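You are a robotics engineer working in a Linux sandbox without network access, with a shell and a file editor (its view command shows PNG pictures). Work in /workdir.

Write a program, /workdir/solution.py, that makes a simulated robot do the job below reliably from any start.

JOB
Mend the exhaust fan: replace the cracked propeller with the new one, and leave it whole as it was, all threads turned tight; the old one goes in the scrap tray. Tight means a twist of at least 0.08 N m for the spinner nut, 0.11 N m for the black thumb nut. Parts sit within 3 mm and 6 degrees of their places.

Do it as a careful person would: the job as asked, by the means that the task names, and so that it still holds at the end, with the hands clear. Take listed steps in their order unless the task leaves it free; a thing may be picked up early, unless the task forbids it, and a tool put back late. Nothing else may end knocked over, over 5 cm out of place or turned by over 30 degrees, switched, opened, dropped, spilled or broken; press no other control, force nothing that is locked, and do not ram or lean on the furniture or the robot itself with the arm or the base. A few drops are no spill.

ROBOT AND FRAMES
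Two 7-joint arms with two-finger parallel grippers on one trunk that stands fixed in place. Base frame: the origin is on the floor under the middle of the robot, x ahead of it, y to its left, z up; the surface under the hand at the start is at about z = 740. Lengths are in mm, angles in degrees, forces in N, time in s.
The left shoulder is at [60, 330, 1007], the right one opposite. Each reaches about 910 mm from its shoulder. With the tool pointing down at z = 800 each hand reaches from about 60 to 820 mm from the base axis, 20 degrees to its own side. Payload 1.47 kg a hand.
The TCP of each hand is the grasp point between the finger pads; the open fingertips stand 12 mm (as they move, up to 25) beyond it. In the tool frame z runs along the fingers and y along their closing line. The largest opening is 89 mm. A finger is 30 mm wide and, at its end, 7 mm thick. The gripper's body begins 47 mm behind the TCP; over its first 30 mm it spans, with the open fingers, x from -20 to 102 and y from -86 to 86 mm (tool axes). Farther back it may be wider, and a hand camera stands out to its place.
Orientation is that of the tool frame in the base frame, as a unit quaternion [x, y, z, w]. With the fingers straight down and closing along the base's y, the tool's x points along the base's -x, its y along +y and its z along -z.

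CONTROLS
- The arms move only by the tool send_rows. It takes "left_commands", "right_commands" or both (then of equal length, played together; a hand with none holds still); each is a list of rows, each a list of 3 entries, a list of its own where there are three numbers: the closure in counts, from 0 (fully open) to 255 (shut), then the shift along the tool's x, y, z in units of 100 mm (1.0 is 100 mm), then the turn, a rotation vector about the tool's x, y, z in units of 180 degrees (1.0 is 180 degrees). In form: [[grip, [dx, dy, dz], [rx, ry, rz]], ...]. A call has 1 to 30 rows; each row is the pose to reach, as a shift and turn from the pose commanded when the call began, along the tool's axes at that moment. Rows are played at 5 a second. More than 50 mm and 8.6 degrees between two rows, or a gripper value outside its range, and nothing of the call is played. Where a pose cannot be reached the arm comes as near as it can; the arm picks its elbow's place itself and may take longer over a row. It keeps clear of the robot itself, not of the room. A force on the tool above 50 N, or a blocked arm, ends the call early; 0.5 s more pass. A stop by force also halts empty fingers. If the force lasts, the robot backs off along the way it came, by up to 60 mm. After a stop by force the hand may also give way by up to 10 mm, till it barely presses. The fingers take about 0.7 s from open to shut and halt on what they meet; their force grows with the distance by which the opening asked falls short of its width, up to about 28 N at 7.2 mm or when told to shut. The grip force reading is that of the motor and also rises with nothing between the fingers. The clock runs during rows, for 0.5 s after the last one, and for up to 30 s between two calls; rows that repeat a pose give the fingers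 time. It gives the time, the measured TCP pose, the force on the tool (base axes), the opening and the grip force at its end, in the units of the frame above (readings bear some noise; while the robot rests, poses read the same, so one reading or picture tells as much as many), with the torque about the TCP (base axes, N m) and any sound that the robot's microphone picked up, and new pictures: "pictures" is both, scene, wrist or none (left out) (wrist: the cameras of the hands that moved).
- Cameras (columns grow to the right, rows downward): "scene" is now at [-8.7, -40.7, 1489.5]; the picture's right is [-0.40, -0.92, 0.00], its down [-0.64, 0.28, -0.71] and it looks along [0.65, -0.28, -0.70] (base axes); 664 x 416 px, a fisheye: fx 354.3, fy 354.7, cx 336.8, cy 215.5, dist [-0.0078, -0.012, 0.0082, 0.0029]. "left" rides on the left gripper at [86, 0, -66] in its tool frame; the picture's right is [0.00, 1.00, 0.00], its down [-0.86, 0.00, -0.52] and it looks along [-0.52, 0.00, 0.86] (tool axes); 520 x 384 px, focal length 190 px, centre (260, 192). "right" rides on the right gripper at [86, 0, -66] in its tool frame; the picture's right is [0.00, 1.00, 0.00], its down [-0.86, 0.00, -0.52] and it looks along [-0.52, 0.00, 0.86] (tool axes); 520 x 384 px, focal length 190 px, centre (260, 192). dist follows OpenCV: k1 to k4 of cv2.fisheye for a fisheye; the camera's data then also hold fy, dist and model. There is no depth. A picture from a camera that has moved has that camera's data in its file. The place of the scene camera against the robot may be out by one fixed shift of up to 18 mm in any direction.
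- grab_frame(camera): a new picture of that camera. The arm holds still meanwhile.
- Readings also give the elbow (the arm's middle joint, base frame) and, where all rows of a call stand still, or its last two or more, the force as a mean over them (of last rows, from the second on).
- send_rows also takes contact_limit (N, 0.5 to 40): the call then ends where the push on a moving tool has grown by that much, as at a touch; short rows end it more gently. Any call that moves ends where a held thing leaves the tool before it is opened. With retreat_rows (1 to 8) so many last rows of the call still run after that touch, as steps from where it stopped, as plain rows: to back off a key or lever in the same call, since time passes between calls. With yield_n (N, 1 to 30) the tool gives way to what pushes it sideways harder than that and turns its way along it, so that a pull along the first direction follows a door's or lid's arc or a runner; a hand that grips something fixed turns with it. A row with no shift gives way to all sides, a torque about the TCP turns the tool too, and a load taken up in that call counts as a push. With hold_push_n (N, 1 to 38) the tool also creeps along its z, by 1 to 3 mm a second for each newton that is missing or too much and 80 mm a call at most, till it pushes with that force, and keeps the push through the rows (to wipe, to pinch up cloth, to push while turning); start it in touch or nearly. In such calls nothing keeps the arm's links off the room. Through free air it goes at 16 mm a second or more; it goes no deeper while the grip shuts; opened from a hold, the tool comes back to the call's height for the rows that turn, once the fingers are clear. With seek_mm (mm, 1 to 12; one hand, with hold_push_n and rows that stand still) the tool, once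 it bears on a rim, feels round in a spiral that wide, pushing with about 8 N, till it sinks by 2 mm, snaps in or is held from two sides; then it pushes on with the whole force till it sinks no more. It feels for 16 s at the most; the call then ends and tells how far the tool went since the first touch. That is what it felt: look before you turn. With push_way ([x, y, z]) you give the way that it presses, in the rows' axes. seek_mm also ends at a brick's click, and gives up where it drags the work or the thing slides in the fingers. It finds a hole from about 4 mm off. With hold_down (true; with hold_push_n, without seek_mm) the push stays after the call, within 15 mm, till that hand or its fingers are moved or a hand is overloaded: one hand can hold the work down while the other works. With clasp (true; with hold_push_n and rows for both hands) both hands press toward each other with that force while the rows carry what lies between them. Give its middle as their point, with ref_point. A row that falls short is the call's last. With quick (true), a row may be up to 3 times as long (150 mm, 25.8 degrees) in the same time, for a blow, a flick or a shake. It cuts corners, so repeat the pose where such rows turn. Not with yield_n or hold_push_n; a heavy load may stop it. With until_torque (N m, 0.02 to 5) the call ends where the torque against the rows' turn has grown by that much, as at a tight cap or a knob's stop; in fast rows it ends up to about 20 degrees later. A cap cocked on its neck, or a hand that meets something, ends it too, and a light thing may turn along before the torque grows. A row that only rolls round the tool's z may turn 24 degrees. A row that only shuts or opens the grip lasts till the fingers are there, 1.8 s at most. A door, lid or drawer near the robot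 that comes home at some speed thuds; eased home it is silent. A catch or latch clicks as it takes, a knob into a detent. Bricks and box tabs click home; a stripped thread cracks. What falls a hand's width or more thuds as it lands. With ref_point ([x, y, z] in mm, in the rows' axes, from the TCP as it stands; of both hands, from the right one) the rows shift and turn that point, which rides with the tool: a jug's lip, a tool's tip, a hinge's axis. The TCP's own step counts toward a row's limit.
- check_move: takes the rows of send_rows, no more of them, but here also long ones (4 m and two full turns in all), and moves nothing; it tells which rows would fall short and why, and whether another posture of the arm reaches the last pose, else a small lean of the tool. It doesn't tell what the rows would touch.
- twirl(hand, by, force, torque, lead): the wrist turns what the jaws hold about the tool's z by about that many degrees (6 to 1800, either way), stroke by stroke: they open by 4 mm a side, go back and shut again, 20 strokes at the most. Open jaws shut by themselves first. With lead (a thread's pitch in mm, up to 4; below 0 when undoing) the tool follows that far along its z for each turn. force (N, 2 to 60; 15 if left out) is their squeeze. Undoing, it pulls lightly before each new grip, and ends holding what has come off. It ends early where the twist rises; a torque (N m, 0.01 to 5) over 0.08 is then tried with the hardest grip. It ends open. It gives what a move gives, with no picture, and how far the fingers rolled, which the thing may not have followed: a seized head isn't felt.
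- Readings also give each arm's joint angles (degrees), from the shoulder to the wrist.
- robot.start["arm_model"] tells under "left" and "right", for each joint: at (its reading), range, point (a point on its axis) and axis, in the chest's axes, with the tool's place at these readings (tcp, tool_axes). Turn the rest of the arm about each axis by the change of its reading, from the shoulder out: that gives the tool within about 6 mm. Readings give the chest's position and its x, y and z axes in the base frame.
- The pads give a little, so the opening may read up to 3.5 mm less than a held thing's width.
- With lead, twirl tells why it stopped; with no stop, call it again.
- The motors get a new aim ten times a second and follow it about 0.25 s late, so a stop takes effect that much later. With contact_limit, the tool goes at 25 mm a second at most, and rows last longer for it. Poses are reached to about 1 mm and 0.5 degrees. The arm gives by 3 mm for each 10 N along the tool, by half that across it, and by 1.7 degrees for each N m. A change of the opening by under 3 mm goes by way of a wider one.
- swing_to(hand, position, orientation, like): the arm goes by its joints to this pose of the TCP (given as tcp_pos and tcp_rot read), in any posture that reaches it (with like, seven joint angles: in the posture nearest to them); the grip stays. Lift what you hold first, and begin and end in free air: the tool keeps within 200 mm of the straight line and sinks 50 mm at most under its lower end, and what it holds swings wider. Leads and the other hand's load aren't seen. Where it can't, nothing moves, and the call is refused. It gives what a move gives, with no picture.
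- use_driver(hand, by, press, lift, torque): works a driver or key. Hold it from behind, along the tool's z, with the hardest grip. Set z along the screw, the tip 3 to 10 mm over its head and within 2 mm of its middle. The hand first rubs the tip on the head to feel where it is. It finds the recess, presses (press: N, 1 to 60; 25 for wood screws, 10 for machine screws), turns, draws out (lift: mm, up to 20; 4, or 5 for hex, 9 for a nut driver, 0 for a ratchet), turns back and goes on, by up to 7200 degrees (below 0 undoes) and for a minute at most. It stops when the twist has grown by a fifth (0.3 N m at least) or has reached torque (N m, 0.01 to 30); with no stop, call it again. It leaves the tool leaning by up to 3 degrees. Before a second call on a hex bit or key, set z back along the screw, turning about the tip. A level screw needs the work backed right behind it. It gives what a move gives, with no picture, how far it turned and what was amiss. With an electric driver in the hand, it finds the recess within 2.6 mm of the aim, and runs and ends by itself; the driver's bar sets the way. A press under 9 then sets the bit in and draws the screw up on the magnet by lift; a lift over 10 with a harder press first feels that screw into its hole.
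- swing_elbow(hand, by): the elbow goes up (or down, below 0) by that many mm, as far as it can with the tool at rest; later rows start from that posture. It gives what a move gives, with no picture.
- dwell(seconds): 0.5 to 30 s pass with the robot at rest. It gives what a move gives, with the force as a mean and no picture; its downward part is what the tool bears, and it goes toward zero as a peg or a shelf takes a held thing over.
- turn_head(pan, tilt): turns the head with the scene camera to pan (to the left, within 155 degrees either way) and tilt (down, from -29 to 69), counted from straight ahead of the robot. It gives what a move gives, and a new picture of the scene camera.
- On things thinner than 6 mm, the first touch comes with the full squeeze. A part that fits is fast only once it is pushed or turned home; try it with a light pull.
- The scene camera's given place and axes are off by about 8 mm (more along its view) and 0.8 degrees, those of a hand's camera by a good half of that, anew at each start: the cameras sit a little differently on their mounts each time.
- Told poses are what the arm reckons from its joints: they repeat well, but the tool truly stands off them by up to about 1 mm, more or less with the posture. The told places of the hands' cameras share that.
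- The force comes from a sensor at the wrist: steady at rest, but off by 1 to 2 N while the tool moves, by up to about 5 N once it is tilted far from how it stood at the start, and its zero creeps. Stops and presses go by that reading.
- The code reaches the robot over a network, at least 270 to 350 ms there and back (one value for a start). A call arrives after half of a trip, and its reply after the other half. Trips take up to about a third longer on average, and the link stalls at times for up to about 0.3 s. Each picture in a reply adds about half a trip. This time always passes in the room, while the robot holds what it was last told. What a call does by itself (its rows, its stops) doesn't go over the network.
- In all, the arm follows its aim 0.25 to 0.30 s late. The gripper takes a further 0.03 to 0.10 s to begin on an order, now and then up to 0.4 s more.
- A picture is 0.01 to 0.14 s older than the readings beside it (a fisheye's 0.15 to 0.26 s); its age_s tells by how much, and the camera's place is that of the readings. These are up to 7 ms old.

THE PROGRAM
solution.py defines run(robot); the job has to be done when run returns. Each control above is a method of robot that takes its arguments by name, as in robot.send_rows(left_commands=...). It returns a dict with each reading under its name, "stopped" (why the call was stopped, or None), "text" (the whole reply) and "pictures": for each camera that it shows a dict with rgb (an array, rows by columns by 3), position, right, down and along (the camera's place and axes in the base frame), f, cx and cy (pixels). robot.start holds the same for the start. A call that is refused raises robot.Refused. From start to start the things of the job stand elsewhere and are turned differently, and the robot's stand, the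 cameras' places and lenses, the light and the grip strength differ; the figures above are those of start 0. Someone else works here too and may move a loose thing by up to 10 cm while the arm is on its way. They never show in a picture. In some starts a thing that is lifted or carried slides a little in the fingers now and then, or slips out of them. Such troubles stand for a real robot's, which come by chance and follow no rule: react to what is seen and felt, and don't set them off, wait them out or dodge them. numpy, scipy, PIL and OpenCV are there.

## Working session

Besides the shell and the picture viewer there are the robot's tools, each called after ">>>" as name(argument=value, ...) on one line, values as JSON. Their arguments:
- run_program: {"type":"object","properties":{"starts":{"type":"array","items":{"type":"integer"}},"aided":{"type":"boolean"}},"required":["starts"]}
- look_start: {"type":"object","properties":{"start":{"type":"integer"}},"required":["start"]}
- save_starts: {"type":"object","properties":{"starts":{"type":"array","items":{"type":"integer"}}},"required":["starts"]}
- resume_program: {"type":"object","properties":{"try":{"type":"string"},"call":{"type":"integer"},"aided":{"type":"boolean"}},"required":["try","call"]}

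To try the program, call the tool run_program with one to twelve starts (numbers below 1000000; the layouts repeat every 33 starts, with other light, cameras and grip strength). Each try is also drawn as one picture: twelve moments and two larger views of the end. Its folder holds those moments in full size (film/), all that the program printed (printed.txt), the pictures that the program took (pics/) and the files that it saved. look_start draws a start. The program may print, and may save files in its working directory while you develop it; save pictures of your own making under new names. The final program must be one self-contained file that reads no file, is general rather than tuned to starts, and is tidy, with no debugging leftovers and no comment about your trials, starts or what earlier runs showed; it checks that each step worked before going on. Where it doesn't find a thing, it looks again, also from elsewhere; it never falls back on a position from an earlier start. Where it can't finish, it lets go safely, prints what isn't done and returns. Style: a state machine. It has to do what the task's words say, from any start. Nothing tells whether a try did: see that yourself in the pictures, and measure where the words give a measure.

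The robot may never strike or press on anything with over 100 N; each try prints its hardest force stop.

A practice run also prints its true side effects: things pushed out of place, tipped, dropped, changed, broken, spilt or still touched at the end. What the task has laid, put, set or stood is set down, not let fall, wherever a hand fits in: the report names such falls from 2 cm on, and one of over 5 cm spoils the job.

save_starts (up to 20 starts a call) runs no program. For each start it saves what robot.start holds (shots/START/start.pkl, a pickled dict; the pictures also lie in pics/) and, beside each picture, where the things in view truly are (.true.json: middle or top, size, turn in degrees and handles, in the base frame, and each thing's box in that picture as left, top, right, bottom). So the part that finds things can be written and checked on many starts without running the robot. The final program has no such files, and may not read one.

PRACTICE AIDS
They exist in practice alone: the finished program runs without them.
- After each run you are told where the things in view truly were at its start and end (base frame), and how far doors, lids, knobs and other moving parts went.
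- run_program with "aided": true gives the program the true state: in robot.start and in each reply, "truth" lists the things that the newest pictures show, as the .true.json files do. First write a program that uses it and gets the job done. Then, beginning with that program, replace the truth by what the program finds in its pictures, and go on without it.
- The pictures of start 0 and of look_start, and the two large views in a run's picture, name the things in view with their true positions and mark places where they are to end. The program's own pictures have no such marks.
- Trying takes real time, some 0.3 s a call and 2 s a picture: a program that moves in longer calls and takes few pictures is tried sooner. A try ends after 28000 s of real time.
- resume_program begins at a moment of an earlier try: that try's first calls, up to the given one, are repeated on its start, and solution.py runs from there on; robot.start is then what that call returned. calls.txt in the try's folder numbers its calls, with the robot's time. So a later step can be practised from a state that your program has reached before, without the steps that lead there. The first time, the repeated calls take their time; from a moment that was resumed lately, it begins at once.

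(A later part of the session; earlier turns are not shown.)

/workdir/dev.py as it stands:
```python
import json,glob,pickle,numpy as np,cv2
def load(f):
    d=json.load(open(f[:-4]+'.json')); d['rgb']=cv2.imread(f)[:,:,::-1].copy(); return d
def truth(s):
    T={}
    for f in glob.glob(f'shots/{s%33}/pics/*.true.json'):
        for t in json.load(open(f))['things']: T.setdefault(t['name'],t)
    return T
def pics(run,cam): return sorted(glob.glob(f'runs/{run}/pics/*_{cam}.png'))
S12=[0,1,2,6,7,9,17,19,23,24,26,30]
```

```bash
cd /workdir && grep -v "   J" runs/010_start0/printed.txt | cut -c1-110; python3 - <<'EOF'
import re,numpy as np
from dev import *
from lib0 import down
for s in (0,6,24):
    L=[l for l in open(f'runs/010_start{s}/printed.txt') if l.startswith('play')]
    for h in ('left','right'):
        P=[(np.array(eval(re.search(r' p=(\[.*?\])',l).group(1))),float(re.search(r'yaw=(\S+)',l).group(1))) for l in L if f' {h} ' in l]
        for f,(p,y) in zip(pics(f'010_start{s}',h)[1:],P):
            d=load(f); 
            A=np.array([d['right'],d['down'],d['along']]).T
            M=np.array([[0,1,0],[-.856,0,-.517],[-.517,0,.856]]).T
            R=A@M.T
            print(s,h,np.round(R.T@(np.array(d['position'])-p),1),np.round(np.array(d['position'])-p-R@[86.4,0,-66],1),round(y))
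EOF
```

```text
swing left t=2.1 p=[379.6, 399.9, 999.9] yaw=99.9 F=[0.2, 0.0, 0.0] T=[0.01, 0.03, 0.01] w=88.8 g=0.0 J7=-85.2
swing right t=4.4 p=[379.5, -400.2, 999.9] yaw=-100.2 F=[-0.1, 0.1, 0.1] T=[-0.02, -0.02, 0.0] w=88.8 g=0.1 J7
play err=[0.8, 1.6, 2.1] left t=9.3 p=[618.9, 163.6, 968.1] yaw=51.0 F=[-0.3, 0.1, 0.0] T=[-0.03, -0.05, -0.01
play err=[0.8, 0.7, 1.9] left t=13.0 p=[566.8, 152.6, 937.9] yaw=160.7 F=[-0.1, 0.2, 0.1] T=[-0.03, -0.03, 0.0
play err=[1.0, 1.0, 2.0] left t=17.4 p=[601.5, 97.5, 908.0] yaw=-89.4 F=[-0.2, 0.2, -0.1] T=[-0.03, -0.03, 0.0
play err=[0.2, -0.2, -0.3] left t=21.3 p=[339.9, 223.7, 973.7] yaw=159.3 F=[-0.1, -0.2, -0.2] T=[0.03, -0.03, 
play err=[0.3, -0.9, 0.3] left t=24.2 p=[380.3, 399.1, 1000.3] yaw=179.9 F=[0.0, -0.1, 0.0] T=[0.02, 0.0, -0.0
play err=[-1.5, 1.2, -0.5] right t=27.7 p=[582.5, 94.3, 965.5] yaw=-28.8 F=[-0.1, 0.1, -0.1] T=[-0.02, -0.02, 
play err=[-1.2, 0.8, 0.1] right t=31.4 p=[571.6, 117.2, 936.1] yaw=-138.9 F=[-0.1, 0.1, -0.1] T=[-0.01, -0.01,
play err=[-1.5, 1.2, -0.2] right t=35.0 p=[553.5, 153.2, 905.8] yaw=111.2 F=[0.3, -0.1, 0.0] T=[0.02, 0.04, 0.
play err=[-0.4, 1.0, -0.3] right t=38.4 p=[675.3, -145.2, 928.7] yaw=-162.9 F=[0.3, 0.2, -0.1] T=[-0.04, 0.04,
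play err=[0.2, -0.0, 0.5] right t=41.7 p=[393.2, -178.8, 929.5] yaw=-155.3 F=[0.0, 0.0, 0.1] T=[0.0, 0.01, 0.0
play err=[0.1, 0.1, -0.1] right t=43.4 p=[370.4, -189.0, 828.9] yaw=-155.3 F=[-0.5, 0.6, 0.4] T=[-0.09, -0.08,
play err=[0.5, 0.3, 0.4] right t=46.0 p=[380.5, -399.7, 1000.4] yaw=-179.7 F=[0.0, 0.3, 0.2] T=[-0.05, 0.01, 0
0 left [ 86.9  -0.9 -65.7] [ 0.4 -0.9 -0.3] 51
0 left [ 87.1   0.8 -66. ] [ 0.4 -1.   0.1] 161
0 left [ 85.3   0.3 -65.7] [ 0.4 -1.1 -0.3] -89
0 left [ 87.1   1.  -66. ] [ 0.3 -1.2  0. ] 159
0 right [ 87.3   0.4 -66.6] [-0.6  0.8  0.6] -29
0 right [ 86.5  -1.  -66.7] [-0.6  0.8  0.7] -139
0 right [ 86.1   0.3 -66.4] [-0.4  0.2  0.4] 111
0 right [ 86.1  -0.6 -66.8] [-0.5  0.5  0.8] -163
0 right [ 86.1  -0.8 -66.7] [-0.6  0.6  0.7] -155
0 right [ 86.2  -0.8 -66.8] [-0.5  0.6  0.7] -155
6 left [ 86.   -1.2 -65.5] [ 1.2 -0.5 -0.5] 51
6 left [ 87.6  -0.4 -65.5] [ 1.3  0.  -0.5] 161
6 left [ 86.3   0.7 -65.8] [ 0.7 -0.1 -0.2] -89
6 left [ 87.1  -0.1 -65.9] [ 0.7 -0.2 -0.1] 159
6 right [ 87.3  -0.3 -66.8] [-0.9  0.1  0.8] -29
6 right [ 85.7  -0.7 -66.7] [-1.1  0.1  0.7] -139
6 right [ 86.1   0.9 -66.6] [-1.  -0.   0.6] 111
6 right [ 85.6  -0.6 -66.5] [-0.9  0.4  0.5] -163
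6 right [ 85.7  -0.5 -66.7] [-0.8  0.   0.7] -144
6 right [ 85.4  -0.9 -66.7] [-1.3  0.1  0.7] -144
24 left [ 86.4   1.2 -65.8] [-0.9  0.8 -0.2] 48
24 left [ 85.7  -0.6 -65.9] [-0.4  0.8 -0.1] 158
24 left [ 87.3  -0.4 -65.9] [-0.3  0.9 -0.1] -92
24 left [ 85.5  -0.8 -65.9] [-0.4  1.1 -0.1] 155
24 right [ 85.7  -0.3 -66.2] [ 0.4 -0.6  0.2] -34
24 right [ 86.4   0.9 -66.7] [ 0.5 -0.7  0.7] -144
24 right [ 87.3  -0.1 -66.8] [ 0.3 -0.9  0.8] 106
24 right [ 86.7   0.6 -66.4] [ 0.4 -0.6  0.4] -168
24 right [ 86.7   0.7 -66.8] [ 0.5 -0.6  0.8] -160
24 right [ 86.3   0.5 -66.7] [ 0.1 -0.5  0.7] -160
```

View /workdir/v/a.png

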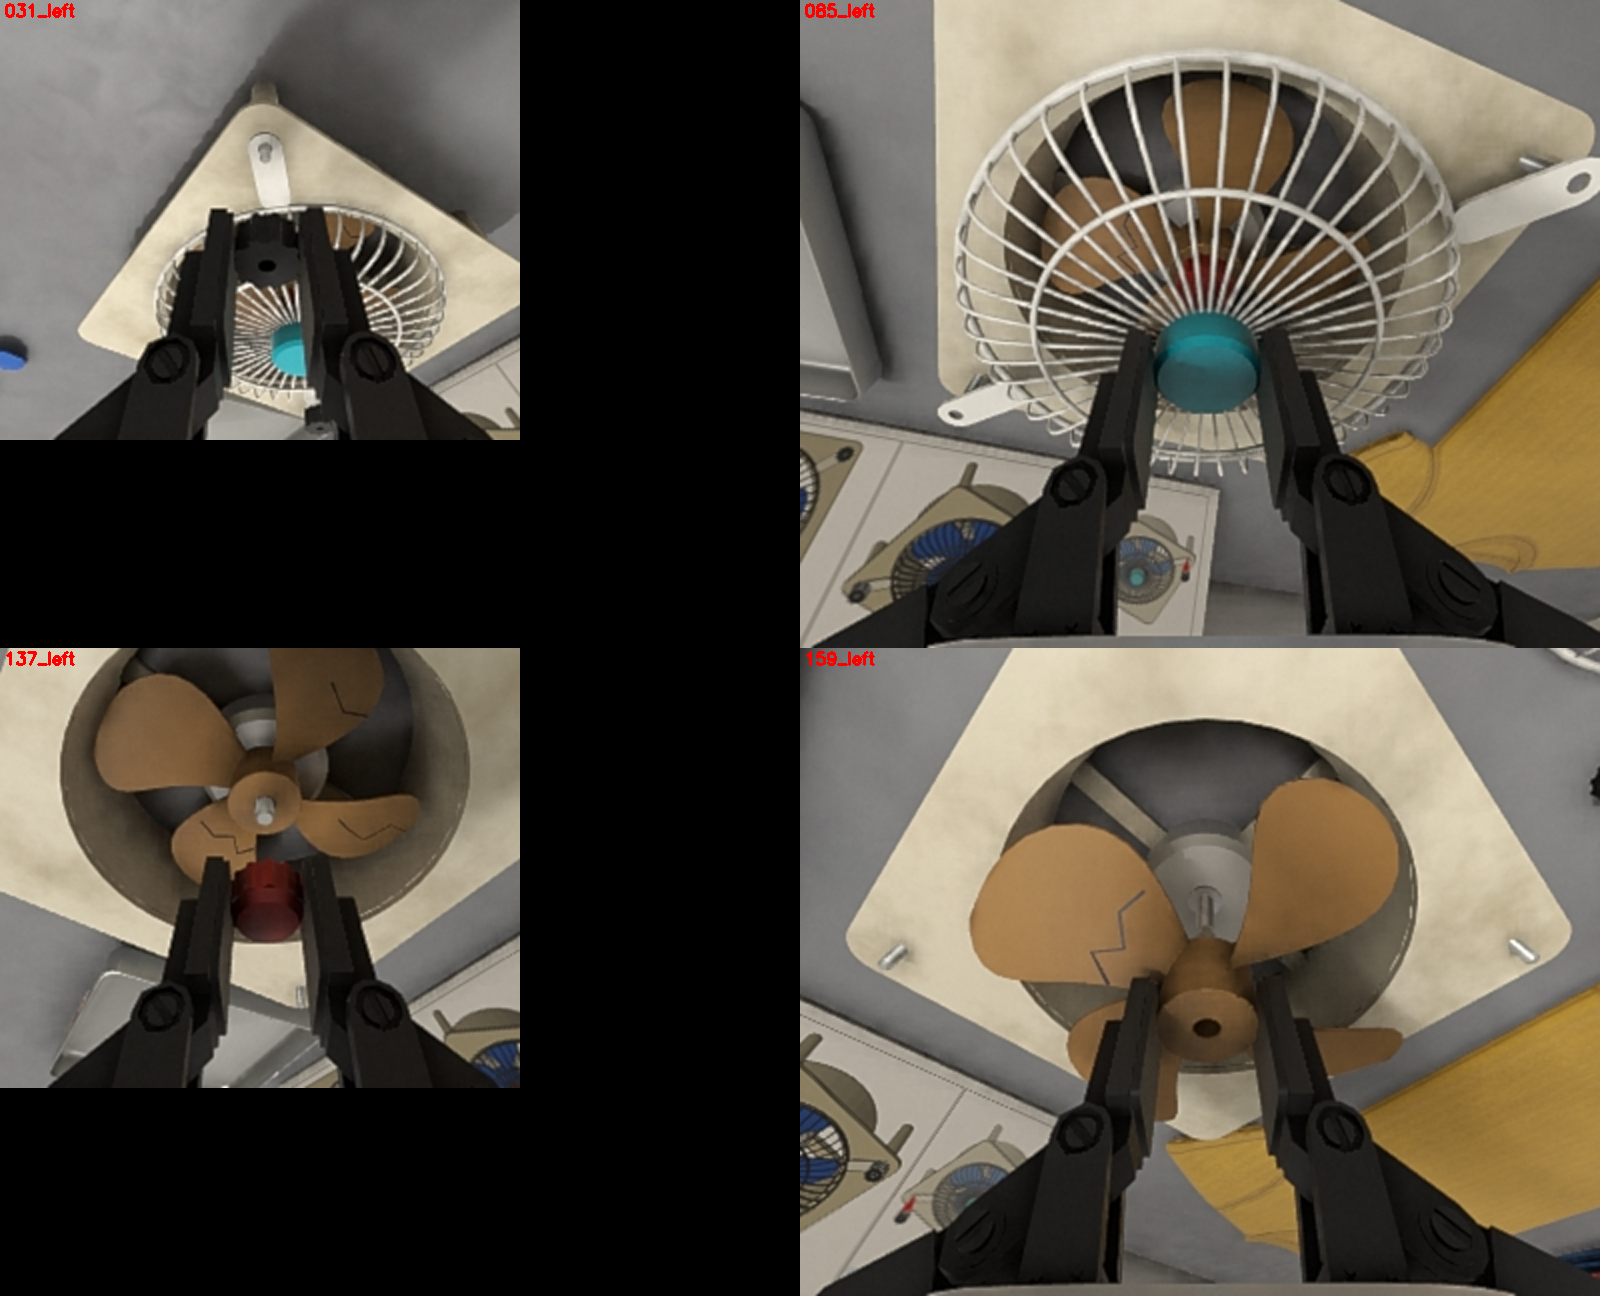

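```bash
cd /workdir && python3 - <<'EOF'
import numpy as np,cv2
from dev import *
def proj(d,P):
    q=(np.array(P,float)-d['position'])@np.array([d['right'],d['down'],d['along']]).T
    if d.get('model')=='fisheye':
        r=np.hypot(q[...,0],q[...,1]); th=np.arctan2(r,q[...,2]); k=d['dist']
        s=th*(1+k[0]*th**2+k[1]*th**4+k[2]*th**6+k[3]*th**8)/r
    else: s=1/q[...,2]
    return np.stack([d['cx']+d['f']*q[...,0]*s,d['cy']+d['f']*q[...,1]*s],-1)
def col(d,P):
    u,v=proj(d,P).astype(int)
    if not(2<u<d['rgb'].shape[1]-2 and 2<v<d['rgb'].shape[0]-2): return np.full(3,np.nan)
    return np.median(d['rgb'][v-1:v+2,u-1:u+2].reshape(-1,3),0)
for s in S12:
    T=truth(s); c=np.array(T['exhaust fan']['centre'])*[1,1,0]; p=np.array(T['new propeller']['centre'])
    for cam,i in (('scene',1),('left',2),('right',2)):
        d=load(pics(f'010_start{s}',cam)[i])
        im=d['rgb'].reshape(-1,3).astype(float); mx=im.max(1); mn=im.min(1)
        m=(mx>60)&(mx<200)&((mx-mn)<0.18*mx)
        g=np.median(im[m]/im[m].mean(1,keepdims=True),0)
        tab=col(d,c+[-170,0,740]); pl=col(d,c+[-84,-84,802]); pl2=col(d,c+[84,84,802]); kn=col(d,c+[0,0,832])
        f=lambda x:' '.join('%3.0f'%v for v in x/g)
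        print('%2d %-5s'%(s,cam),np.round(g,2),'tab',f(tab),'pl',f(pl),'|',f(pl2),'knob',f(kn))
EOF
```

```text
 0 scene [1.03 1.   0.97] tab 134 133 138 pl 225 217 198 | 208 201 181 knob  48 169 182
 0 left  [1.01 1.   0.98] tab 132 132 132 pl 214 204 178 | 179 171 148 knob  26 153 164
 0 right [1.02 0.99 0.99] tab 127 127 127 pl 222 213 188 | nan nan nan knob  28 140 150
 1 scene [1.02 1.01 0.97] tab 115 115 118 pl 190 185 167 | 174 169 153 knob  41  88  89
 1 left  [1.03 1.   0.97] tab 104 103 104 pl 172 165 144 | 139 133 114 knob  16 123 134
 1 right [1.01 1.   0.99] tab 112 113 113 pl 188 180 159 | nan nan nan knob  27 111 118
 2 scene [1.03 0.99 0.97] tab 127 128 131 pl 208 200 181 | 193 186 166 knob  25 115 125
 2 left  [0.98 1.   1.03] tab 127 127 129 pl 215 205 179 | 184 176 152 knob  34 161 172
 2 right [0.97 1.   1.03] tab 126 125 127 pl 212 202 180 | nan nan nan knob  33 131 141
 6 scene [1.05 1.02 0.94] tab 110 112 114 pl  54  52  45 | 166 160 145 knob  84  93  92
 6 left  [1.06 1.01 0.94] tab 114 112 112 pl 182 176 155 | 150 144 121 knob  31 138 148
 6 right [1.04 1.01 0.95] tab  63  62  62 pl 110 104  90 | nan nan nan knob  28  77  83
 7 scene [1.02 1.01 0.98] tab 122 123 127 pl 196 188 169 | 182 176 157 knob  51 162 178
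 7 left  [0.98 1.   1.02] tab 137 137 139 pl 218 208 182 | 187 176 153 knob  15 158 170
 7 right [0.98 1.02 1.  ] tab 110 113 113 pl 191 182 160 | nan nan nan knob  19 104 113
 9 scene [0.99 1.   1.01] tab 101 102 106 pl 160 155 137 | 153 147 130 knob  28 125 138
 9 left  [1.01 1.   0.99] tab 109 110 110 pl 192 185 162 | 159 154 134 knob  28 145 156
 9 right [1.03 1.01 0.96] tab 104 103 103 pl 181 173 153 | nan nan nan knob  33 105 110
17 scene [1.01 1.   0.99] tab 139 139 143 pl 225 219 199 | 206 200 178 knob  57 176 191
17 left  [0.99 0.99 1.02] tab 139 138 139 pl 230 221 196 | 204 196 173 knob  31 174 186
17 right [1.01 1.   1.  ] tab 115 115 115 pl 205 195 172 | nan nan nan knob  22 118 127
19 scene [1.03 0.99 0.98] tab 122 123 126 pl 133 129 116 | 194 188 170 knob  68  79  79
19 left  [1.   0.99 1.01] tab 125 124 125 pl 212 203 177 | 175 165 142 knob  19 152 163
19 right [1.02 1.   0.99] tab 102 102 102 pl 181 173 154 | nan nan nan knob  18 107 117
23 scene [0.99 1.01 1.  ] tab 130 132 136 pl 212 207 189 | 186 183 165 knob  39 137 150
23 left  [0.98 0.97 1.06] tab 138 138 138 pl 219 209 183 | 174 167 144 knob  28 161 173
23 right [1.01 1.   0.99] tab  90  89  91 pl 160 153 135 | nan nan nan knob  20  94 102
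24 scene [1.04 1.   0.96] tab 112 113 117 pl  47  45  43 | 156 150 132 knob  96  90  85
24 left  [1.02 0.99 0.99] tab 138 137 138 pl 228 218 192 | 189 181 158 knob  36 166 178
24 right [1.02 0.99 0.99] tab 127 126 127 pl 197 188 166 | nan nan nan knob  37 131 143
26 scene [1.03 1.   0.97] tab 134 137 141 pl 111 111 112 | 203 196 177 knob 136 137 131
26 left  [1.   1.01 1.  ] tab 137 137 137 pl 231 223 199 | 184 175 153 knob  36 172 186
26 right [1.02 1.01 0.97] tab 124 124 124 pl 190 183 160 | nan nan nan knob  37 135 145
30 scene [1.06 1.   0.94] tab 127 126 127 pl 163 158 143 | 171 166 153 knob 107 105 101
30 left  [1.05 1.   0.95] tab 128 128 128 pl 213 207 184 | 171 162 142 knob  34 158 170
30 right [1.03 1.01 0.97] tab 132 131 132 pl 218 210 186 | nan nan nan knob  33 128 138
```

```bash
mkdir -p /workdir/src && cd /workdir && cat > src/p0_head.py <<'EOF'
"""Mend the exhaust fan: swap the cracked propeller for the new one.

Lengths are in mm, angles in degrees and forces in N, all in the robot's base frame.
"""
import math
from dataclasses import dataclass

import cv2
import numpy as np
from scipy.optimize import least_squares
from scipy.spatial.transform import Rotation

UP = np.array([0.0, 0.0, 1.0])

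# The fan and the things round it. Heights of the fan's features are given above the floor.
TABLE_Z = 740.0
PLATE_Z, PLATE_HALF, PLATE_CORNER, DUCT_RADIUS = 802.0, 105.0, 10.0, 80.0
STUD_RADIUS, STUD_TOP = 121.6, 813.0
TRAY_HALF, TRAY_FLOOR, TRAY_RIM = 95.0, 744.0, 765.0

EOF
cat > src/p1_view.py <<'EOF'

# ---------------------------------------------------------------- geometry

def unit(angle):
    """Level unit vector (or vectors) with this bearing."""
    angle = np.radians(angle)
    return np.stack([np.cos(angle), np.sin(angle), np.zeros_like(angle)], axis=-1)


def bearing(vector):
    return math.degrees(math.atan2(vector[1], vector[0]))


def wrap(angle, period=360.0):
    return (angle + period / 2) % period - period / 2


def at(point, z):
    return np.array([point[0], point[1], z], float)


def apart(a, b):
    """Level distance between two points."""
    return math.hypot(a[0] - b[0], a[1] - b[1])


@dataclass
class Spot:
    """Where a thing is: a point on its axis, and how it is turned."""
    point: np.ndarray
    yaw: float = 0.0


# ---------------------------------------------------------------- pictures

def ramp(value, low, high):
    return np.clip((value - low) / (high - low), 0.0, 1.0)


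def shares(rgb):
    """Each colour channel against the mean of the three, and that mean (1 is the table's)."""
    level = rgb.mean(axis=-1)
    share = rgb / (level[..., None] + 0.04)
    return share[..., 0], share[..., 1], share[..., 2], level


def cream(rgb):
    r, g, b, level = shares(rgb)
    return ramp(r - b, 0.05, 0.10) * ramp(r - b, 0.42, 0.30) * ramp(level, 0.75, 0.95)


def teal(rgb):
    r, g, b, _ = shares(rgb)
    return ramp(g - r, 0.35, 0.65) * ramp(b - g, 0.35, 0.20)


def blue(rgb):
    r, g, b, _ = shares(rgb)
    return ramp(b - r, 0.22, 0.42) * ramp(b - g, 0.15, 0.28)


def brown(rgb):
    r, g, b, _ = shares(rgb)
    return ramp(r - g, 0.16, 0.26) * ramp(r - g, 0.85, 0.65) * ramp(b, 0.30, 0.42) * ramp(g - b, 0.08, 0.16)


def red(rgb):
    r, g, b, _ = shares(rgb)
    return ramp(r - g, 0.45, 0.80) * ramp(g - b, 0.30, 0.15)


def black(rgb):
    r, _, b, level = shares(rgb)
    return ramp(level, 0.62, 0.48) * ramp(abs(r - b), 0.40, 0.25)


def white(rgb):
    r, _, b, level = shares(rgb)
    return ramp(level, 1.15, 1.35) * ramp(r - b, 0.13, 0.08)


def table_colour(rgb):
    """The colour of the grey that fills most of a picture."""
    pixels = rgb[::3, ::3].reshape(-1, 3).astype(np.float32) + 1
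    level = pixels.mean(axis=1)
    grey = pixels[(np.ptp(pixels, axis=1) < 0.18 * level) & (level > 50) & (level < 180)]
    if len(grey) < 200:
        return np.full(3, 120.0, np.float32)
    level = grey.mean(axis=1, keepdims=True)
    return np.median(grey / level, axis=0) * np.median(level)


class View:
    """A picture, scaled so that the table reads (1, 1, 1), with the pose of its camera."""

    def __init__(self, picture, position=None, axes=None, grey=None):
        self.picture = picture
        self.grey = table_colour(picture["rgb"]) if grey is None else grey
        self.rgb = picture["rgb"].astype(np.float32) / self.grey.astype(np.float32)
        self.told_position = np.array(picture["position"] if position is None else position, float)
        self.told_axes = np.array([picture[k] for k in ("right", "down", "along")] if axes is None else axes, float)
        self.position, self.axes = self.told_position, self.told_axes

    def remount(self, error):
        """Apply a mounting error: a shift and a turn, both in the camera's own axes."""
        self.position = self.told_position + error[:3] @ self.told_axes
        self.axes = cv2.Rodrigues(np.radians(error[3:]))[0].T @ self.told_axes
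        return self

    def project(self, points):
        q = (points - self.position) @ self.axes.T
        p = self.picture
        if p.get("model") == "fisheye":
            radius = np.hypot(q[..., 0], q[..., 1]) + 1e-9
            angle = np.arctan2(radius, q[..., 2])
            scale = angle * np.polyval([*p["dist"][::-1], 1.0], angle ** 2) / radius
        else:
            scale = 1.0 / np.maximum(q[..., 2], 1e-3)
        return np.stack([p["cx"] - 0.5 + p["f"] * q[..., 0] * scale,
                         p["cy"] - 0.5 + p.get("fy", p["f"]) * q[..., 1] * scale], axis=-1)

    def read(self, pixels):
        """Colours at these pixels, and which of them lie in the picture."""
        pixels = np.clip(pixels, -10, 10000).astype(np.float32)
        flat = pixels.reshape(-1, pixels.shape[-2], 2)
        rgb = cv2.remap(self.rgb, flat, None, cv2.INTER_LINEAR, borderMode=cv2.BORDER_REPLICATE)
        rows, columns = self.rgb.shape[:2]
        seen = (pixels >= 0).all(axis=-1) & (pixels[..., 0] <= columns - 1) & (pixels[..., 1] <= rows - 1)
        return rgb.reshape(*pixels.shape[:-1], 3), seen

    def share(self, colour, points):
        """How much of this colour lies at those of the points that are in the picture."""
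        rgb, seen = self.read(self.project(points))
        return float(colour(rgb)[seen].mean()) if seen.any() else 0.0

    def plan(self, centre, half, step):
        """The level plane through centre as seen from above: points, colours, in-picture mask."""
        ticks = np.arange(-round(half / step), round(half / step) + 1) * step
        x, y = np.meshgrid(ticks, ticks, indexing="ij")
        points = np.stack([x, y, np.zeros_like(x)], axis=-1) + centre
        return (points, *self.read(self.project(points)))

    def edges(self, points, normals, reach, border):
        """Look along each normal for an edge that border(inner, outer) likes.

        Gives the edges' pixels, their normals in the picture and which points had one.
        """
        pixels = self.project(points)
        along = self.project(points + 0.5 * np.cross(UP, normals)) - pixels
        across = np.stack([along[:, 1], -along[:, 0]], axis=1)
        across *= np.sign(((self.project(points + 0.5 * normals) - pixels) * across).sum(axis=1))[:, None]
        across /= np.linalg.norm(across, axis=1, keepdims=True) + 1e-9
        ticks = np.arange(-reach - 2.0, reach + 2.01, 0.5)
        rgb, seen = self.read(pixels[:, None] + ticks[:, None] * across[:, None])
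        slope = np.linalg.norm(rgb[:, 5:-3] - rgb[:, 3:-5], axis=-1)
        fit = border(rgb[:, :-8], rgb[:, 8:]) * seen[:, :-8] * seen[:, 8:]
        ticks = ticks[4:-4]
        score = slope * fit * (1 - 0.4 * (ticks / reach) ** 2)
        index, best = np.arange(len(points)), score.argmax(axis=1)
        near = np.clip(best[:, None] + np.arange(-3, 4), 0, len(ticks) - 1)
        weight = np.maximum(slope[index[:, None], near] - 0.4 * slope[index, best, None], 0) + 1e-9
        offset = (weight * ticks[near]).sum(axis=1) / weight.sum(axis=1)
        return pixels + offset[:, None] * across, across, (score[index, best] > 0.025) & (fit[index, best] > 0.3)


def fit_outline(views, outline, start, spread, border, reaches):
    """Fit outline(values, view) -> (points, normals) to the edges in the views.

    spread says how far each value may lie from its start. Gives the values and, for each
    point of the outline, whether an edge agrees with it.
    """
    start, spread = np.array(start, float), np.array(spread, float)
    values = start

    def misses(trial):
        return np.concatenate([((view.project(outline(trial, view)[0]) - pixels) * across).sum(axis=1)
                               for view, (pixels, across, _) in zip(views, found)])

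    for reach in reaches:
        found = [view.edges(*outline(values, view), reach, border) for view in views]
        usable = np.concatenate([f[2] for f in found])
        scale = max(0.35, reach / 8)

        def residuals(trial):
            miss = misses(trial)[usable] / scale
            return np.concatenate([np.sign(miss) * np.sqrt(np.log1p(miss ** 2)), (trial - start) / spread])

        values = least_squares(residuals, values, method="lm", xtol=1e-5, ftol=1e-4, max_nfev=40 * len(start)).x
    return values, usable & (abs(misses(values)) < 0.9)


def rounded_square(half, corner, spacing):
    """Points and outward normals of a square with round corners, about the origin."""
    run = np.linspace(corner - half, half - corner, round(2 * (half - corner) / spacing) + 1)
    bend = np.array([22.5, 45.0, 67.5])
    points, normals = [], []
    for side in (0.0, 90.0, 180.0, 270.0):
        out, on = unit(side), unit(side + 90)
        points += [half * out + run[:, None] * on, (half - corner) * (out + on) + corner * unit(side + bend)]
        normals += [np.tile(out, (len(run), 1)), unit(side + bend)]
    return np.concatenate(points), np.concatenate(normals)


def turned(vectors, yaw):
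    return vectors @ np.array([unit(yaw), unit(yaw + 90), UP])


def match(field, kernel):
    """Sum of field under kernel, with the kernel's middle on each cell."""
    return cv2.filter2D(field.astype(np.float32), -1, kernel.astype(np.float32), borderType=cv2.BORDER_CONSTANT)


def kernel_axes(half, step, yaw=0.0):
    """Coordinates of a kernel's cells in axes turned by yaw."""
    ticks = np.arange(-round(half / step), round(half / step) + 1) * step
    x, y = np.meshgrid(ticks, ticks, indexing="ij")
    c, s = unit(yaw)[:2]
    return c * x + s * y, c * y - s * x


def contrast(inside, outside):
    return inside / inside.sum() - outside / outside.sum()


def peak(score, points):
    index = np.unravel_index(score.argmax(), score.shape)
    return float(score[index]), points[index].copy()

EOF
cat > src/p2_find.py <<'EOF'

# ---------------------------------------------------------------- finding the fan

PLATE_POINTS, PLATE_NORMALS = rounded_square(PLATE_HALF, PLATE_CORNER, 7.0)
CIRCLE = unit(np.arange(0.0, 360.0, 7.5))


def plate_border(inner, outer):
    return cream(inner) * (1 - 0.9 * cream(outer)) * ramp(outer.mean(axis=-1), 0.25, 0.40)


def plate_outline(values, view):
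    """The plate's top edge for a fan at (x, y) whose studs lie along the given bearing."""
    normals = turned(PLATE_NORMALS, values[2] + 45)
    return turned(PLATE_POINTS, values[2] + 45) + at(values, PLATE_Z), normals


def spot_fan(view, guess, radius):
    """Rough place of the cream plate within radius of guess, and how well it matches."""
    step = 4.0
    points, rgb, seen = view.plan(at(guess, PLATE_Z), radius + 170, step)
    field = (cream(rgb) - 0.4) * seen * (1 - black(rgb))
    near = np.linalg.norm(points[..., :2] - guess[:2], axis=-1) <= radius
    best = (0.0, None)
    for yaw in np.arange(0.0, 90.0, 5.0):
        x, y = kernel_axes(170, step, yaw + 45)
        box = np.maximum(abs(x), abs(y))
        kernel = contrast((box < PLATE_HALF) & (np.hypot(x, y) > 92), (box > PLATE_HALF) & (box < PLATE_HALF + 14))
        score, point = peak(match(field, kernel) * near, points)
        if score > best[0]:
            best = (score, Spot(point, yaw))
    return best
EOF
cat > build.py <<'EOF'
import glob,sys
src=''.join(open(f).read() for f in sorted(glob.glob('/workdir/src/p*.py')))
open('/workdir/core.py','w').write(src)
if len(sys.argv)>1:
    extra=''.join(open(f).read() for f in sys.argv[1:] if f!='final')
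    open('/workdir/solution.py','w').write(src+extra)
EOF
python3 build.py && cat >> dev.py <<'EOF'
import re
MOUNT=np.array([[0,1,0],[-.856,0,-.517],[-.517,0,.856]])
def views10(s,h):
    import core
    L=[l for l in open(f'runs/010_start{s}/printed.txt') if l.startswith('play') and f' {h} ' in l]
    out=[]
    for f,l in zip(pics(f'010_start{s}',h)[1:],L):
        d=load(f); p=np.array(eval(re.search(r' p=(\[.*?\])',l).group(1)))
        R=np.array([d['right'],d['down'],d['along']]).T@MOUNT
        out.append(core.View(d,position=p+R@[86.4,0,-66]))
    return out
EOF
cat > t1.py <<'EOF'
import time
from dev import *
from core import *
for s in S12:
    c=np.array(truth(s)['exhaust fan']['centre'])
    v=View(load(pics(f'010_start{s}','scene')[1]))
    t=time.time(); sc,sp=spot_fan(v,np.array([550,0,0.]),400); o=f'{s:2d} scene {sc:.2f} {np.round(sp.point-c)[:2]} {sp.yaw} t={time.time()-t:.2f}'
    print(o)
    for h in ('left','right'):
        V=views10(s,h)[:3]; o=''
        for v in V:
            sc,sp=spot_fan(v,c+[20,20,0],130); o+=f' | {sc:.2f} {np.round(sp.point-c)[:2]} {sp.yaw}'
        t=time.time()
        def outl(x,v):
            v.remount(x[3:]); return plate_outline(x,v)
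        def misses(): pass
        class W:
            pass
        x,ok=fit_outline(V,outl,[*sp.point[:2],sp.yaw,0,0,0,0,0,0],[50,50,20,5,5,5,.5,.5,.5],plate_border,(16,8,4,3))
        print('  ',h[0],np.round(x-[c[0],c[1],45,0,0,0,0,0,0],2),ok.reshape(3,-1).sum(1),f't={time.time()-t:.2f}',o)
EOF
python3 t1.py
```

```text
 0 scene 0.65 [ 2. 12.] 45.0 t=0.07
   l [-0.31  0.06  1.15 -1.73 -4.42 -0.05 -0.18  0.12 -0.2 ] [100  92  79] t=0.04  | 0.81 [0. 4.] 45.0 | 0.81 [-4.  0.] 45.0 | 0.64 [ 0. -4.] 45.0
   r [-0.21 -0.17 -0.    1.59  1.7   5.78 -0.92  0.47 -0.45] [106  88  87] t=0.04  | 0.85 [-8.  0.] 45.0 | 0.65 [4. 8.] 45.0 | 0.70 [ 4. -4.] 45.0
 1 scene 0.55 [ 20. -10.] 45.0 t=0.06
   l [-0.26 -0.24  0.49 -2.23  0.65  4.32  0.17 -0.13 -0.37] [95 93 76] t=0.04  | 0.72 [-4.  4.] 45.0 | 0.74 [-4. -4.] 45.0 | 0.59 [4. 0.] 45.0
   r [ 0.14 -0.37  0.07  2.18 -2.74 -2.23 -0.18 -0.3  -0.26] [109  90  92] t=0.04  | 0.83 [ 4. -4.] 45.0 | 0.69 [-4. -4.] 45.0 | 0.77 [0. 4.] 45.0
 2 scene 0.69 [18.  4.] 45.0 t=0.06
   l [ 1.09  0.28  0.13 -4.84 -2.54 -6.35 -0.24  0.23  0.41] [103  92  78] t=0.04  | 0.70 [4. 8.] 45.0 | 0.69 [ 0. -4.] 45.0 | 0.58 [8. 0.] 45.0
   r [ 0.52  0.67 -0.79  4.95  0.34 -4.13  0.25 -0.21  0.24] [102  90  84] t=0.04  | 0.79 [ 0. -4.] 45.0 | 0.68 [-4.  0.] 45.0 | 0.63 [8. 0.] 45.0
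 6 scene 0.56 [34.  0.] 45.0 t=0.06
   l [-0.77 -0.4   0.96 -0.32 -4.79 -0.66  0.09  0.54 -1.04] [102  93  79] t=0.04  | 0.84 [4. 4.] 45.0 | 0.73 [-8.  0.] 45.0 | 0.61 [ 0. -8.] 45.0
   r [ 0.11  0.04 -0.09 -0.48 -1.09  9.55  0.5  -0.49 -0.16] [108  88  90] t=0.05  | 0.56 [4. 4.] 45.0 | 0.52 [-4. -8.] 45.0 | 0.45 [0. 4.] 50.0
 7 scene 0.79 [ 0. -2.] 45.0 t=0.06
   l [ 0.35 -0.02  0.75 -3.09 -4.18  4.22 -0.03  0.05 -0.46] [99 90 78] t=0.04  | 0.70 [0. 4.] 45.0 | 0.66 [-4.  0.] 45.0 | 0.53 [ 4. -8.] 45.0
   r [-0.46  0.05  0.26  0.34 -0.62 -3.78 -0.06 -0.28  0.21] [111  90  94] t=0.04  | 0.84 [0. 0.] 45.0 | 0.66 [0. 0.] 45.0 | 0.72 [0. 0.] 45.0
 9 scene 0.75 [  4. -10.] 45.0 t=0.06
   l [ 0.11 -0.41  0.49  2.43  2.2   1.45  0.25  0.62 -0.54] [72 89 74] t=0.05  | 0.77 [ 4. -4.] 45.0 | 0.76 [4. 4.] 45.0 | 0.64 [-4.  0.] 45.0
   r [-0.75  0.88 -1.59  5.23  4.17 -0.98 -0.27 -0.77  1.16] [97 93 78] t=0.04  | 0.74 [-4.  0.] 45.0 | 0.66 [4. 4.] 45.0 | 0.60 [ 4. -4.] 45.0
17 scene 0.69 [10. 12.] 45.0 t=0.06
   l [ 0.48  0.76  0.32  5.36 -2.62 -0.68  0.19 -0.   -0.06] [104  92  78] t=0.05  | 0.84 [8. 0.] 45.0 | 0.82 [0. 8.] 45.0 | 0.66 [-4. -4.] 45.0
   r [-0.4   0.91  0.02 -1.12  1.35  3.7   0.05  0.15  0.21] [96 89 76] t=0.04  | 0.71 [0. 4.] 45.0 | 0.64 [0. 0.] 45.0 | 0.68 [0. 0.] 45.0
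19 scene 0.59 [28. -8.] 45.0 t=0.06
   l [ 0.    0.    0.11 -1.63  3.28 -1.73  0.42 -0.39 -0.35] [100  92  77] t=0.04  | 0.76 [-4.  4.] 45.0 | 0.73 [ 0. -4.] 45.0 | 0.54 [4. 4.] 45.0
   r [-0.4   0.3   0.71  2.64  2.29 -5.99  0.04  0.07 -0.27] [104  95  87] t=0.04  | 0.77 [ 0. -4.] 45.0 | 0.67 [0. 4.] 45.0 | 0.62 [ 4. -4.] 45.0
23 scene 0.73 [16.  0.] 45.0 t=0.06
   l [ 0.58 -0.38 -2.27 -2.61 -0.8   4.01  0.24 -0.9   2.29] [67 90 71] t=0.08  | 0.74 [4. 4.] 45.0 | 0.70 [-4.  0.] 45.0 | 0.65 [4. 0.] 45.0
   r [ 1.26  2.2  -0.08 -0.67 -3.71 -4.24  0.37  0.05  0.25] [50 93 52] t=0.07  | 0.81 [8. 0.] 45.0 | 0.74 [-4.  0.] 45.0 | 0.67 [0. 8.] 45.0
24 scene 0.58 [40. -6.] 45.0 t=0.06
   l [ 0.14  0.03  1.6  -4.54 -0.46  6.27 -0.25  1.17 -1.08] [85 90 76] t=0.04  | 0.70 [0. 0.] 45.0 | 0.68 [0. 0.] 45.0 | 0.60 [0. 0.] 45.0
   r [-0.44  1.15  1.94 -0.99  0.29 -0.52 -0.11  0.29 -1.66] [109  91  93] t=0.04  | 0.83 [0. 0.] 45.0 | 0.71 [0. 0.] 45.0 | 0.73 [-4.  0.] 45.0
26 scene 0.69 [-6. 32.] 45.0 t=0.06
   l [ 0.14 -0.39 -0.13  0.51  0.76 -7.3   0.05  0.25 -0.04] [105  93  76] t=0.04  | 0.71 [ 4. -4.] 45.0 | 0.67 [0. 0.] 45.0 | 0.55 [4. 4.] 45.0
   r [ 0.18  0.27 -0.67 -5.72 -1.19 -0.45 -0.25 -0.29  0.38] [92 91 80] t=0.04  | 0.82 [4. 4.] 45.0 | 0.74 [ 4. -4.] 45.0 | 0.68 [-8.  0.] 45.0
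30 scene 0.42 [22.  2.] 45.0 t=0.06
   l [-0.05  0.43 -0.53  3.94  3.83 -7.41  0.36 -0.39  0.2 ] [101  95  82] t=0.04  | 0.68 [4. 4.] 45.0 | 0.64 [4. 0.] 45.0 | 0.53 [0. 4.] 45.0
   r [-0.94  1.05 -0.52  1.57  4.35 -8.33  0.87 -0.96  0.4 ] [106  91  81] t=0.04  | 0.69 [4. 0.] 45.0 | 0.58 [ 0. -4.] 45.0 | 0.56 [ 0. -4.] 45.0
```

```bash
cd /workdir && cat > t2.py <<'EOF'
import time,sys
from dev import *
from core import *
np.set_printoptions(suppress=True,linewidth=200)
ims=[]
for s in S12:
    c=np.array(truth(s)['exhaust fan']['centre'])
    for h in ('left','right'):
        V=views10(s,h)[:3]
        sc,sp=spot_fan(V[1],c+[20,20,0],130)
        t=time.time()
        for v in V: v.f0=v.picture['f']; v.picture=dict(v.picture)
        def outl(x,v):
            i=V.index(v)
            v.remount(x[3:9]+x[10+6*i:16+6*i]); v.picture['f']=v.f0*(1+x[9]/100); return plate_outline(x,v)
        x,ok=fit_outline(V,outl,[*sp.point[:2],sp.yaw]+[0]*25,[50,50,20,5,5,5,.5,.5,.5,float(sys.argv[1])]+[.3,.3,.3,.05,.05,.05]*3,plate_border,(16,8,4,3))
        rs=[]
        for v in V:
            P,N=outl(x,v); px,ac,us=v.edges(P,N,3,plate_border); m=((v.project(P)-px)*ac).sum(1)
            rs.append(round(float(np.median(abs(m[us]))),2))
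            if s==23:
                im=cv2.resize(v.picture['rgb'][:,:,::-1],None,fx=1.3,fy=1.3,interpolation=cv2.INTER_CUBIC)
                for p,a,u,mm in zip(px,ac,us,m):
                    if u: cv2.line(im,tuple(((p+.5)*1.3).astype(int).tolist()),tuple(((p+.5-a*mm*15)*1.3).astype(int).tolist()),(0,0,255),1)
                ims.append(im)
        print(f'{s:2d}',h[0],np.round(x[:10]-[c[0],c[1],45,0,0,0,0,0,0,0],2),ok.reshape(3,-1).sum(1),rs,np.round(abs(x[10:].reshape(3,6)).max(0),2),f't={time.time()-t:.2f}')
cv2.imwrite('v/a.png',np.vstack([np.hstack(ims[:3]),np.hstack(ims[3:])]))
EOF
python3 t2.py 0.001; python3 t2.py 2 | cut -c1-110
```

```text
 0 l [-0.29  0.09  0.91 -1.51 -4.33 -0.01 -0.16 -0.    0.01 -0.  ] [101  93  79] [0.07, 0.08, 0.08] [0.04 0.06 0.17 0.01 0.   0.02] t=0.11
 0 r [-0.05 -0.31 -0.37  1.97  1.68  5.81 -0.91  0.27 -0.12 -0.  ] [107  88  88] [0.09, 0.09, 0.11] [0.08 0.06 0.19 0.01 0.01 0.05] t=0.12
 1 l [-0.22 -0.25  0.24 -1.89  0.59  4.31  0.17 -0.28 -0.17 -0.  ] [98 91 77] [0.05, 0.1, 0.11] [0.03 0.17 0.27 0.03 0.01 0.01] t=0.10
 1 r [ 0.14 -0.36  0.03  1.91 -2.75 -2.29 -0.18 -0.27 -0.18 -0.  ] [110  89  92] [0.06, 0.07, 0.11] [0.14 0.13 0.1  0.02 0.01 0.02] t=0.10
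 2 l [ 1.02  0.14  0.28 -4.81 -2.56 -6.43 -0.23  0.28  0.26  0.  ] [102  92  76] [0.09, 0.11, 0.16] [0.11 0.12 0.02 0.02 0.02 0.04] t=0.11
 2 r [ 0.48  0.66 -0.49  4.48  0.05 -4.18  0.19 -0.02  0.01 -0.  ] [101  92  84] [0.07, 0.07, 0.11] [0.07 0.1  0.17 0.02 0.01 0.02] t=0.10
 6 l [-0.71 -0.43 -0.12  1.12 -4.45 -0.55  0.17 -0.09 -0.15 -0.  ] [102  94  79] [0.07, 0.1, 0.1] [0.14 0.08 0.17 0.01 0.02 0.01] t=0.09
 6 r [ 0.03  0.03 -0.03 -0.53 -1.2   9.43  0.47 -0.45 -0.23 -0.  ] [108  91  90] [0.09, 0.06, 0.12] [0.1  0.1  0.38 0.01 0.01 0.02] t=0.09
 7 l [ 0.32 -0.06  0.32 -2.49 -4.19  4.19 -0.02 -0.21 -0.1   0.  ] [99 90 77] [0.07, 0.08, 0.07] [0.06 0.03 0.06 0.01 0.02 0.02] t=0.09
 7 r [-0.5   0.16  0.41 -0.38 -0.68 -3.81 -0.07 -0.1   0.14 -0.  ] [109  89  95] [0.07, 0.08, 0.07] [0.1  0.12 0.22 0.01 0.02 0.01] t=0.10
 9 l [ 0.05 -0.64  0.01  4.16  1.8   1.94  0.15  0.17 -0.22  0.  ] [99 89 75] [0.1, 0.09, 0.09] [0.24 0.42 0.93 0.04 0.05 0.05] t=0.11
 9 r [-0.64  1.01 -0.3   3.83  4.72 -0.87 -0.13 -0.04  0.08 -0.  ] [97 92 76] [0.08, 0.15, 0.15] [0.15 0.2  0.2  0.03 0.02 0.02] t=0.10
17 l [ 0.43  0.6   0.29  5.01 -2.44 -0.71  0.26  0.05 -0.   -0.  ] [104  90  82] [0.06, 0.05, 0.07] [0.19 0.1  0.16 0.02 0.02 0.02] t=0.10
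17 r [-0.4   0.93  0.09 -1.27  1.13  3.64  0.01  0.21  0.15 -0.  ] [96 90 76] [0.07, 0.09, 0.07] [0.03 0.07 0.07 0.01 0.01 0.02] t=0.10
19 l [ 0.01 -0.14 -0.01 -1.29  2.75 -1.93  0.33 -0.5  -0.26 -0.  ] [99 91 78] [0.08, 0.07, 0.08] [0.12 0.08 0.33 0.01 0.02 0.01] t=0.10
19 r [-0.32  0.27  0.47  2.4   2.16 -5.93  0.03  0.03  0.   -0.  ] [104  95  88] [0.05, 0.07, 0.06] [0.01 0.16 0.27 0.02 0.02 0.  ] t=0.10
23 l [ 0.83  0.27 -0.35 -2.66 -1.09  4.64  0.15 -0.22  0.47  0.  ] [109  89  83] [0.13, 0.07, 0.09] [0.45 0.86 1.1  0.08 0.05 0.1 ] t=0.12
23 r [ 1.01  1.64 -0.14 -0.17 -2.04 -2.62  0.65 -0.19  0.27  0.  ] [103  94  81] [0.1, 0.11, 0.13] [0.68 0.8  1.27 0.08 0.11 0.05] t=0.13
24 l [ 0.26 -0.12  0.26 -1.7  -0.72  6.4  -0.31  0.16 -0.09 -0.  ] [97 87 77] [0.07, 0.09, 0.07] [0.25 0.32 0.34 0.04 0.03 0.02] t=0.10
24 r [-0.03  0.45  0.75 -1.44 -0.05 -0.52 -0.18  0.04 -0.44  0.  ] [109  90  93] [0.08, 0.07, 0.08] [0.2  0.47 0.46 0.05 0.04 0.01] t=0.10
26 l [ 0.12 -0.1  -0.27  0.7  -0.   -7.24 -0.14  0.18  0.05  0.  ] [103  92  78] [0.11, 0.07, 0.09] [0.21 0.42 0.36 0.04 0.03 0.02] t=0.12
26 r [ 0.19  0.33 -0.27 -6.   -0.64 -0.34 -0.13 -0.1   0.03 -0.  ] [92 91 79] [0.07, 0.07, 0.06] [0.07 0.12 0.13 0.01 0.01 0.02] t=0.10
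30 l [-0.11  0.39 -0.19  3.06  4.21 -7.36  0.45 -0.1  -0.05 -0.  ] [101  95  80] [0.08, 0.07, 0.12] [0.09 0.1  0.06 0.02 0.02 0.02] t=0.10
30 r [-0.84  1.17  0.2   0.09  3.97 -8.27  0.79 -0.44 -0.15 -0.  ] [104  91  82] [0.07, 0.08, 0.13] [0.16 0.21 0.45 0.01 0.01 0.03] t=0.11
 0 l [-0.32  0.08  0.92 -1.57 -4.1   0.68 -0.1   0.01  0.   -0.34] [100  93  79] [0.06, 0.08, 0.08] [0.05 0.06
 0 r [-0.06 -0.3  -0.4   2.    1.78  6.16 -0.88  0.26 -0.1  -0.18] [107  87  88] [0.09, 0.09, 0.11] [0.08 0.07
 1 l [-0.25 -0.26  0.24 -1.94  0.75  4.82  0.21 -0.27 -0.17 -0.26] [98 91 77] [0.06, 0.09, 0.12] [0.02 0.18 0.
 1 r [ 0.13 -0.32 -0.01  2.01 -2.56 -1.77 -0.13 -0.29 -0.16 -0.27] [110  90  92] [0.06, 0.07, 0.11] [0.12 0.11
 2 l [ 1.03  0.15  0.28 -4.8  -2.57 -6.48 -0.23  0.28  0.26  0.03] [102  92  76] [0.09, 0.11, 0.15] [0.11 0.12
 2 r [ 0.47  0.68 -0.49  4.46  0.13 -3.91  0.21 -0.02  0.01 -0.14] [101  92  84] [0.07, 0.07, 0.11] [0.06 0.1 
 6 l [-0.71 -0.43 -0.11  1.1  -4.41 -0.48  0.18 -0.09 -0.15 -0.04] [102  94  79] [0.08, 0.09, 0.1] [0.14 0.08 
 6 r [ 0.02  0.05 -0.07 -0.47 -1.08  9.89  0.51 -0.47 -0.2  -0.25] [108  91  90] [0.08, 0.07, 0.12] [0.09 0.1 
 7 l [ 0.32 -0.06  0.32 -2.5  -4.22  4.13 -0.03 -0.21 -0.1   0.02] [99 90 77] [0.07, 0.08, 0.08] [0.05 0.03 0.
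 7 r [-0.51  0.18  0.37 -0.31 -0.56 -3.29 -0.04 -0.13  0.17 -0.27] [109  89  94] [0.07, 0.08, 0.07] [0.11 0.12
 9 l [ 0.15 -0.62 -0.03  4.25  1.08  0.07 -0.04  0.13 -0.2   0.92] [99 89 76] [0.11, 0.07, 0.09] [0.22 0.39 0.
 9 r [-0.7   1.03 -0.33  3.84  5.16  0.08 -0.03 -0.05  0.09 -0.44] [99 91 76] [0.07, 0.14, 0.15] [0.17 0.18 0.
17 l [ 0.42  0.58  0.29  5.   -2.37 -0.5   0.28  0.05 -0.   -0.11] [104  90  82] [0.06, 0.05, 0.07] [0.2  0.1 
17 r [-0.42  0.94  0.09 -1.24  1.3   4.03  0.05  0.2   0.15 -0.19] [96 89 76] [0.07, 0.08, 0.07] [0.04 0.08 0.
19 l [ 0.   -0.14 -0.01 -1.32  2.81 -1.78  0.34 -0.49 -0.26 -0.07] [99 91 78] [0.07, 0.07, 0.08] [0.12 0.09 0.
19 r [-0.33  0.3   0.44  2.44  2.26 -5.58  0.05  0.02  0.01 -0.18] [104  94  88] [0.06, 0.07, 0.06] [0.02 0.16
23 l [ 0.85  0.29 -0.38 -2.6  -1.21  4.22  0.12 -0.24  0.49  0.22] [108  90  83] [0.14, 0.08, 0.09] [0.47 0.85
23 r [ 1.04  1.63 -0.13 -0.23 -2.27 -3.22  0.59 -0.18  0.27  0.29] [103  94  81] [0.11, 0.12, 0.13] [0.68 0.79
24 l [ 0.25 -0.13  0.26 -1.71 -0.64  6.57 -0.28  0.16 -0.1  -0.08] [97 88 77] [0.07, 0.09, 0.06] [0.26 0.32 0.
24 r [-0.02  0.45  0.76 -1.45 -0.07 -0.56 -0.18  0.04 -0.45  0.02] [109  90  93] [0.08, 0.07, 0.08] [0.2  0.47
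26 l [ 0.16 -0.1  -0.28  0.74 -0.3  -7.88 -0.21  0.16  0.05  0.3 ] [103  92  78] [0.09, 0.07, 0.08] [0.21 0.41
26 r [ 0.17  0.37 -0.28 -6.04 -0.52  0.06 -0.1  -0.09  0.03 -0.2 ] [93 91 79] [0.07, 0.07, 0.07] [0.09 0.11 0.
30 l [-0.15  0.34 -0.19  3.1   4.35 -6.69  0.5  -0.1  -0.05 -0.34] [101  95  80] [0.09, 0.08, 0.11] [0.1  0.1 
30 r [-0.85  1.19  0.2   0.08  4.03 -8.01  0.81 -0.43 -0.15 -0.13] [104  91  82] [0.07, 0.08, 0.14] [0.15 0.21
```

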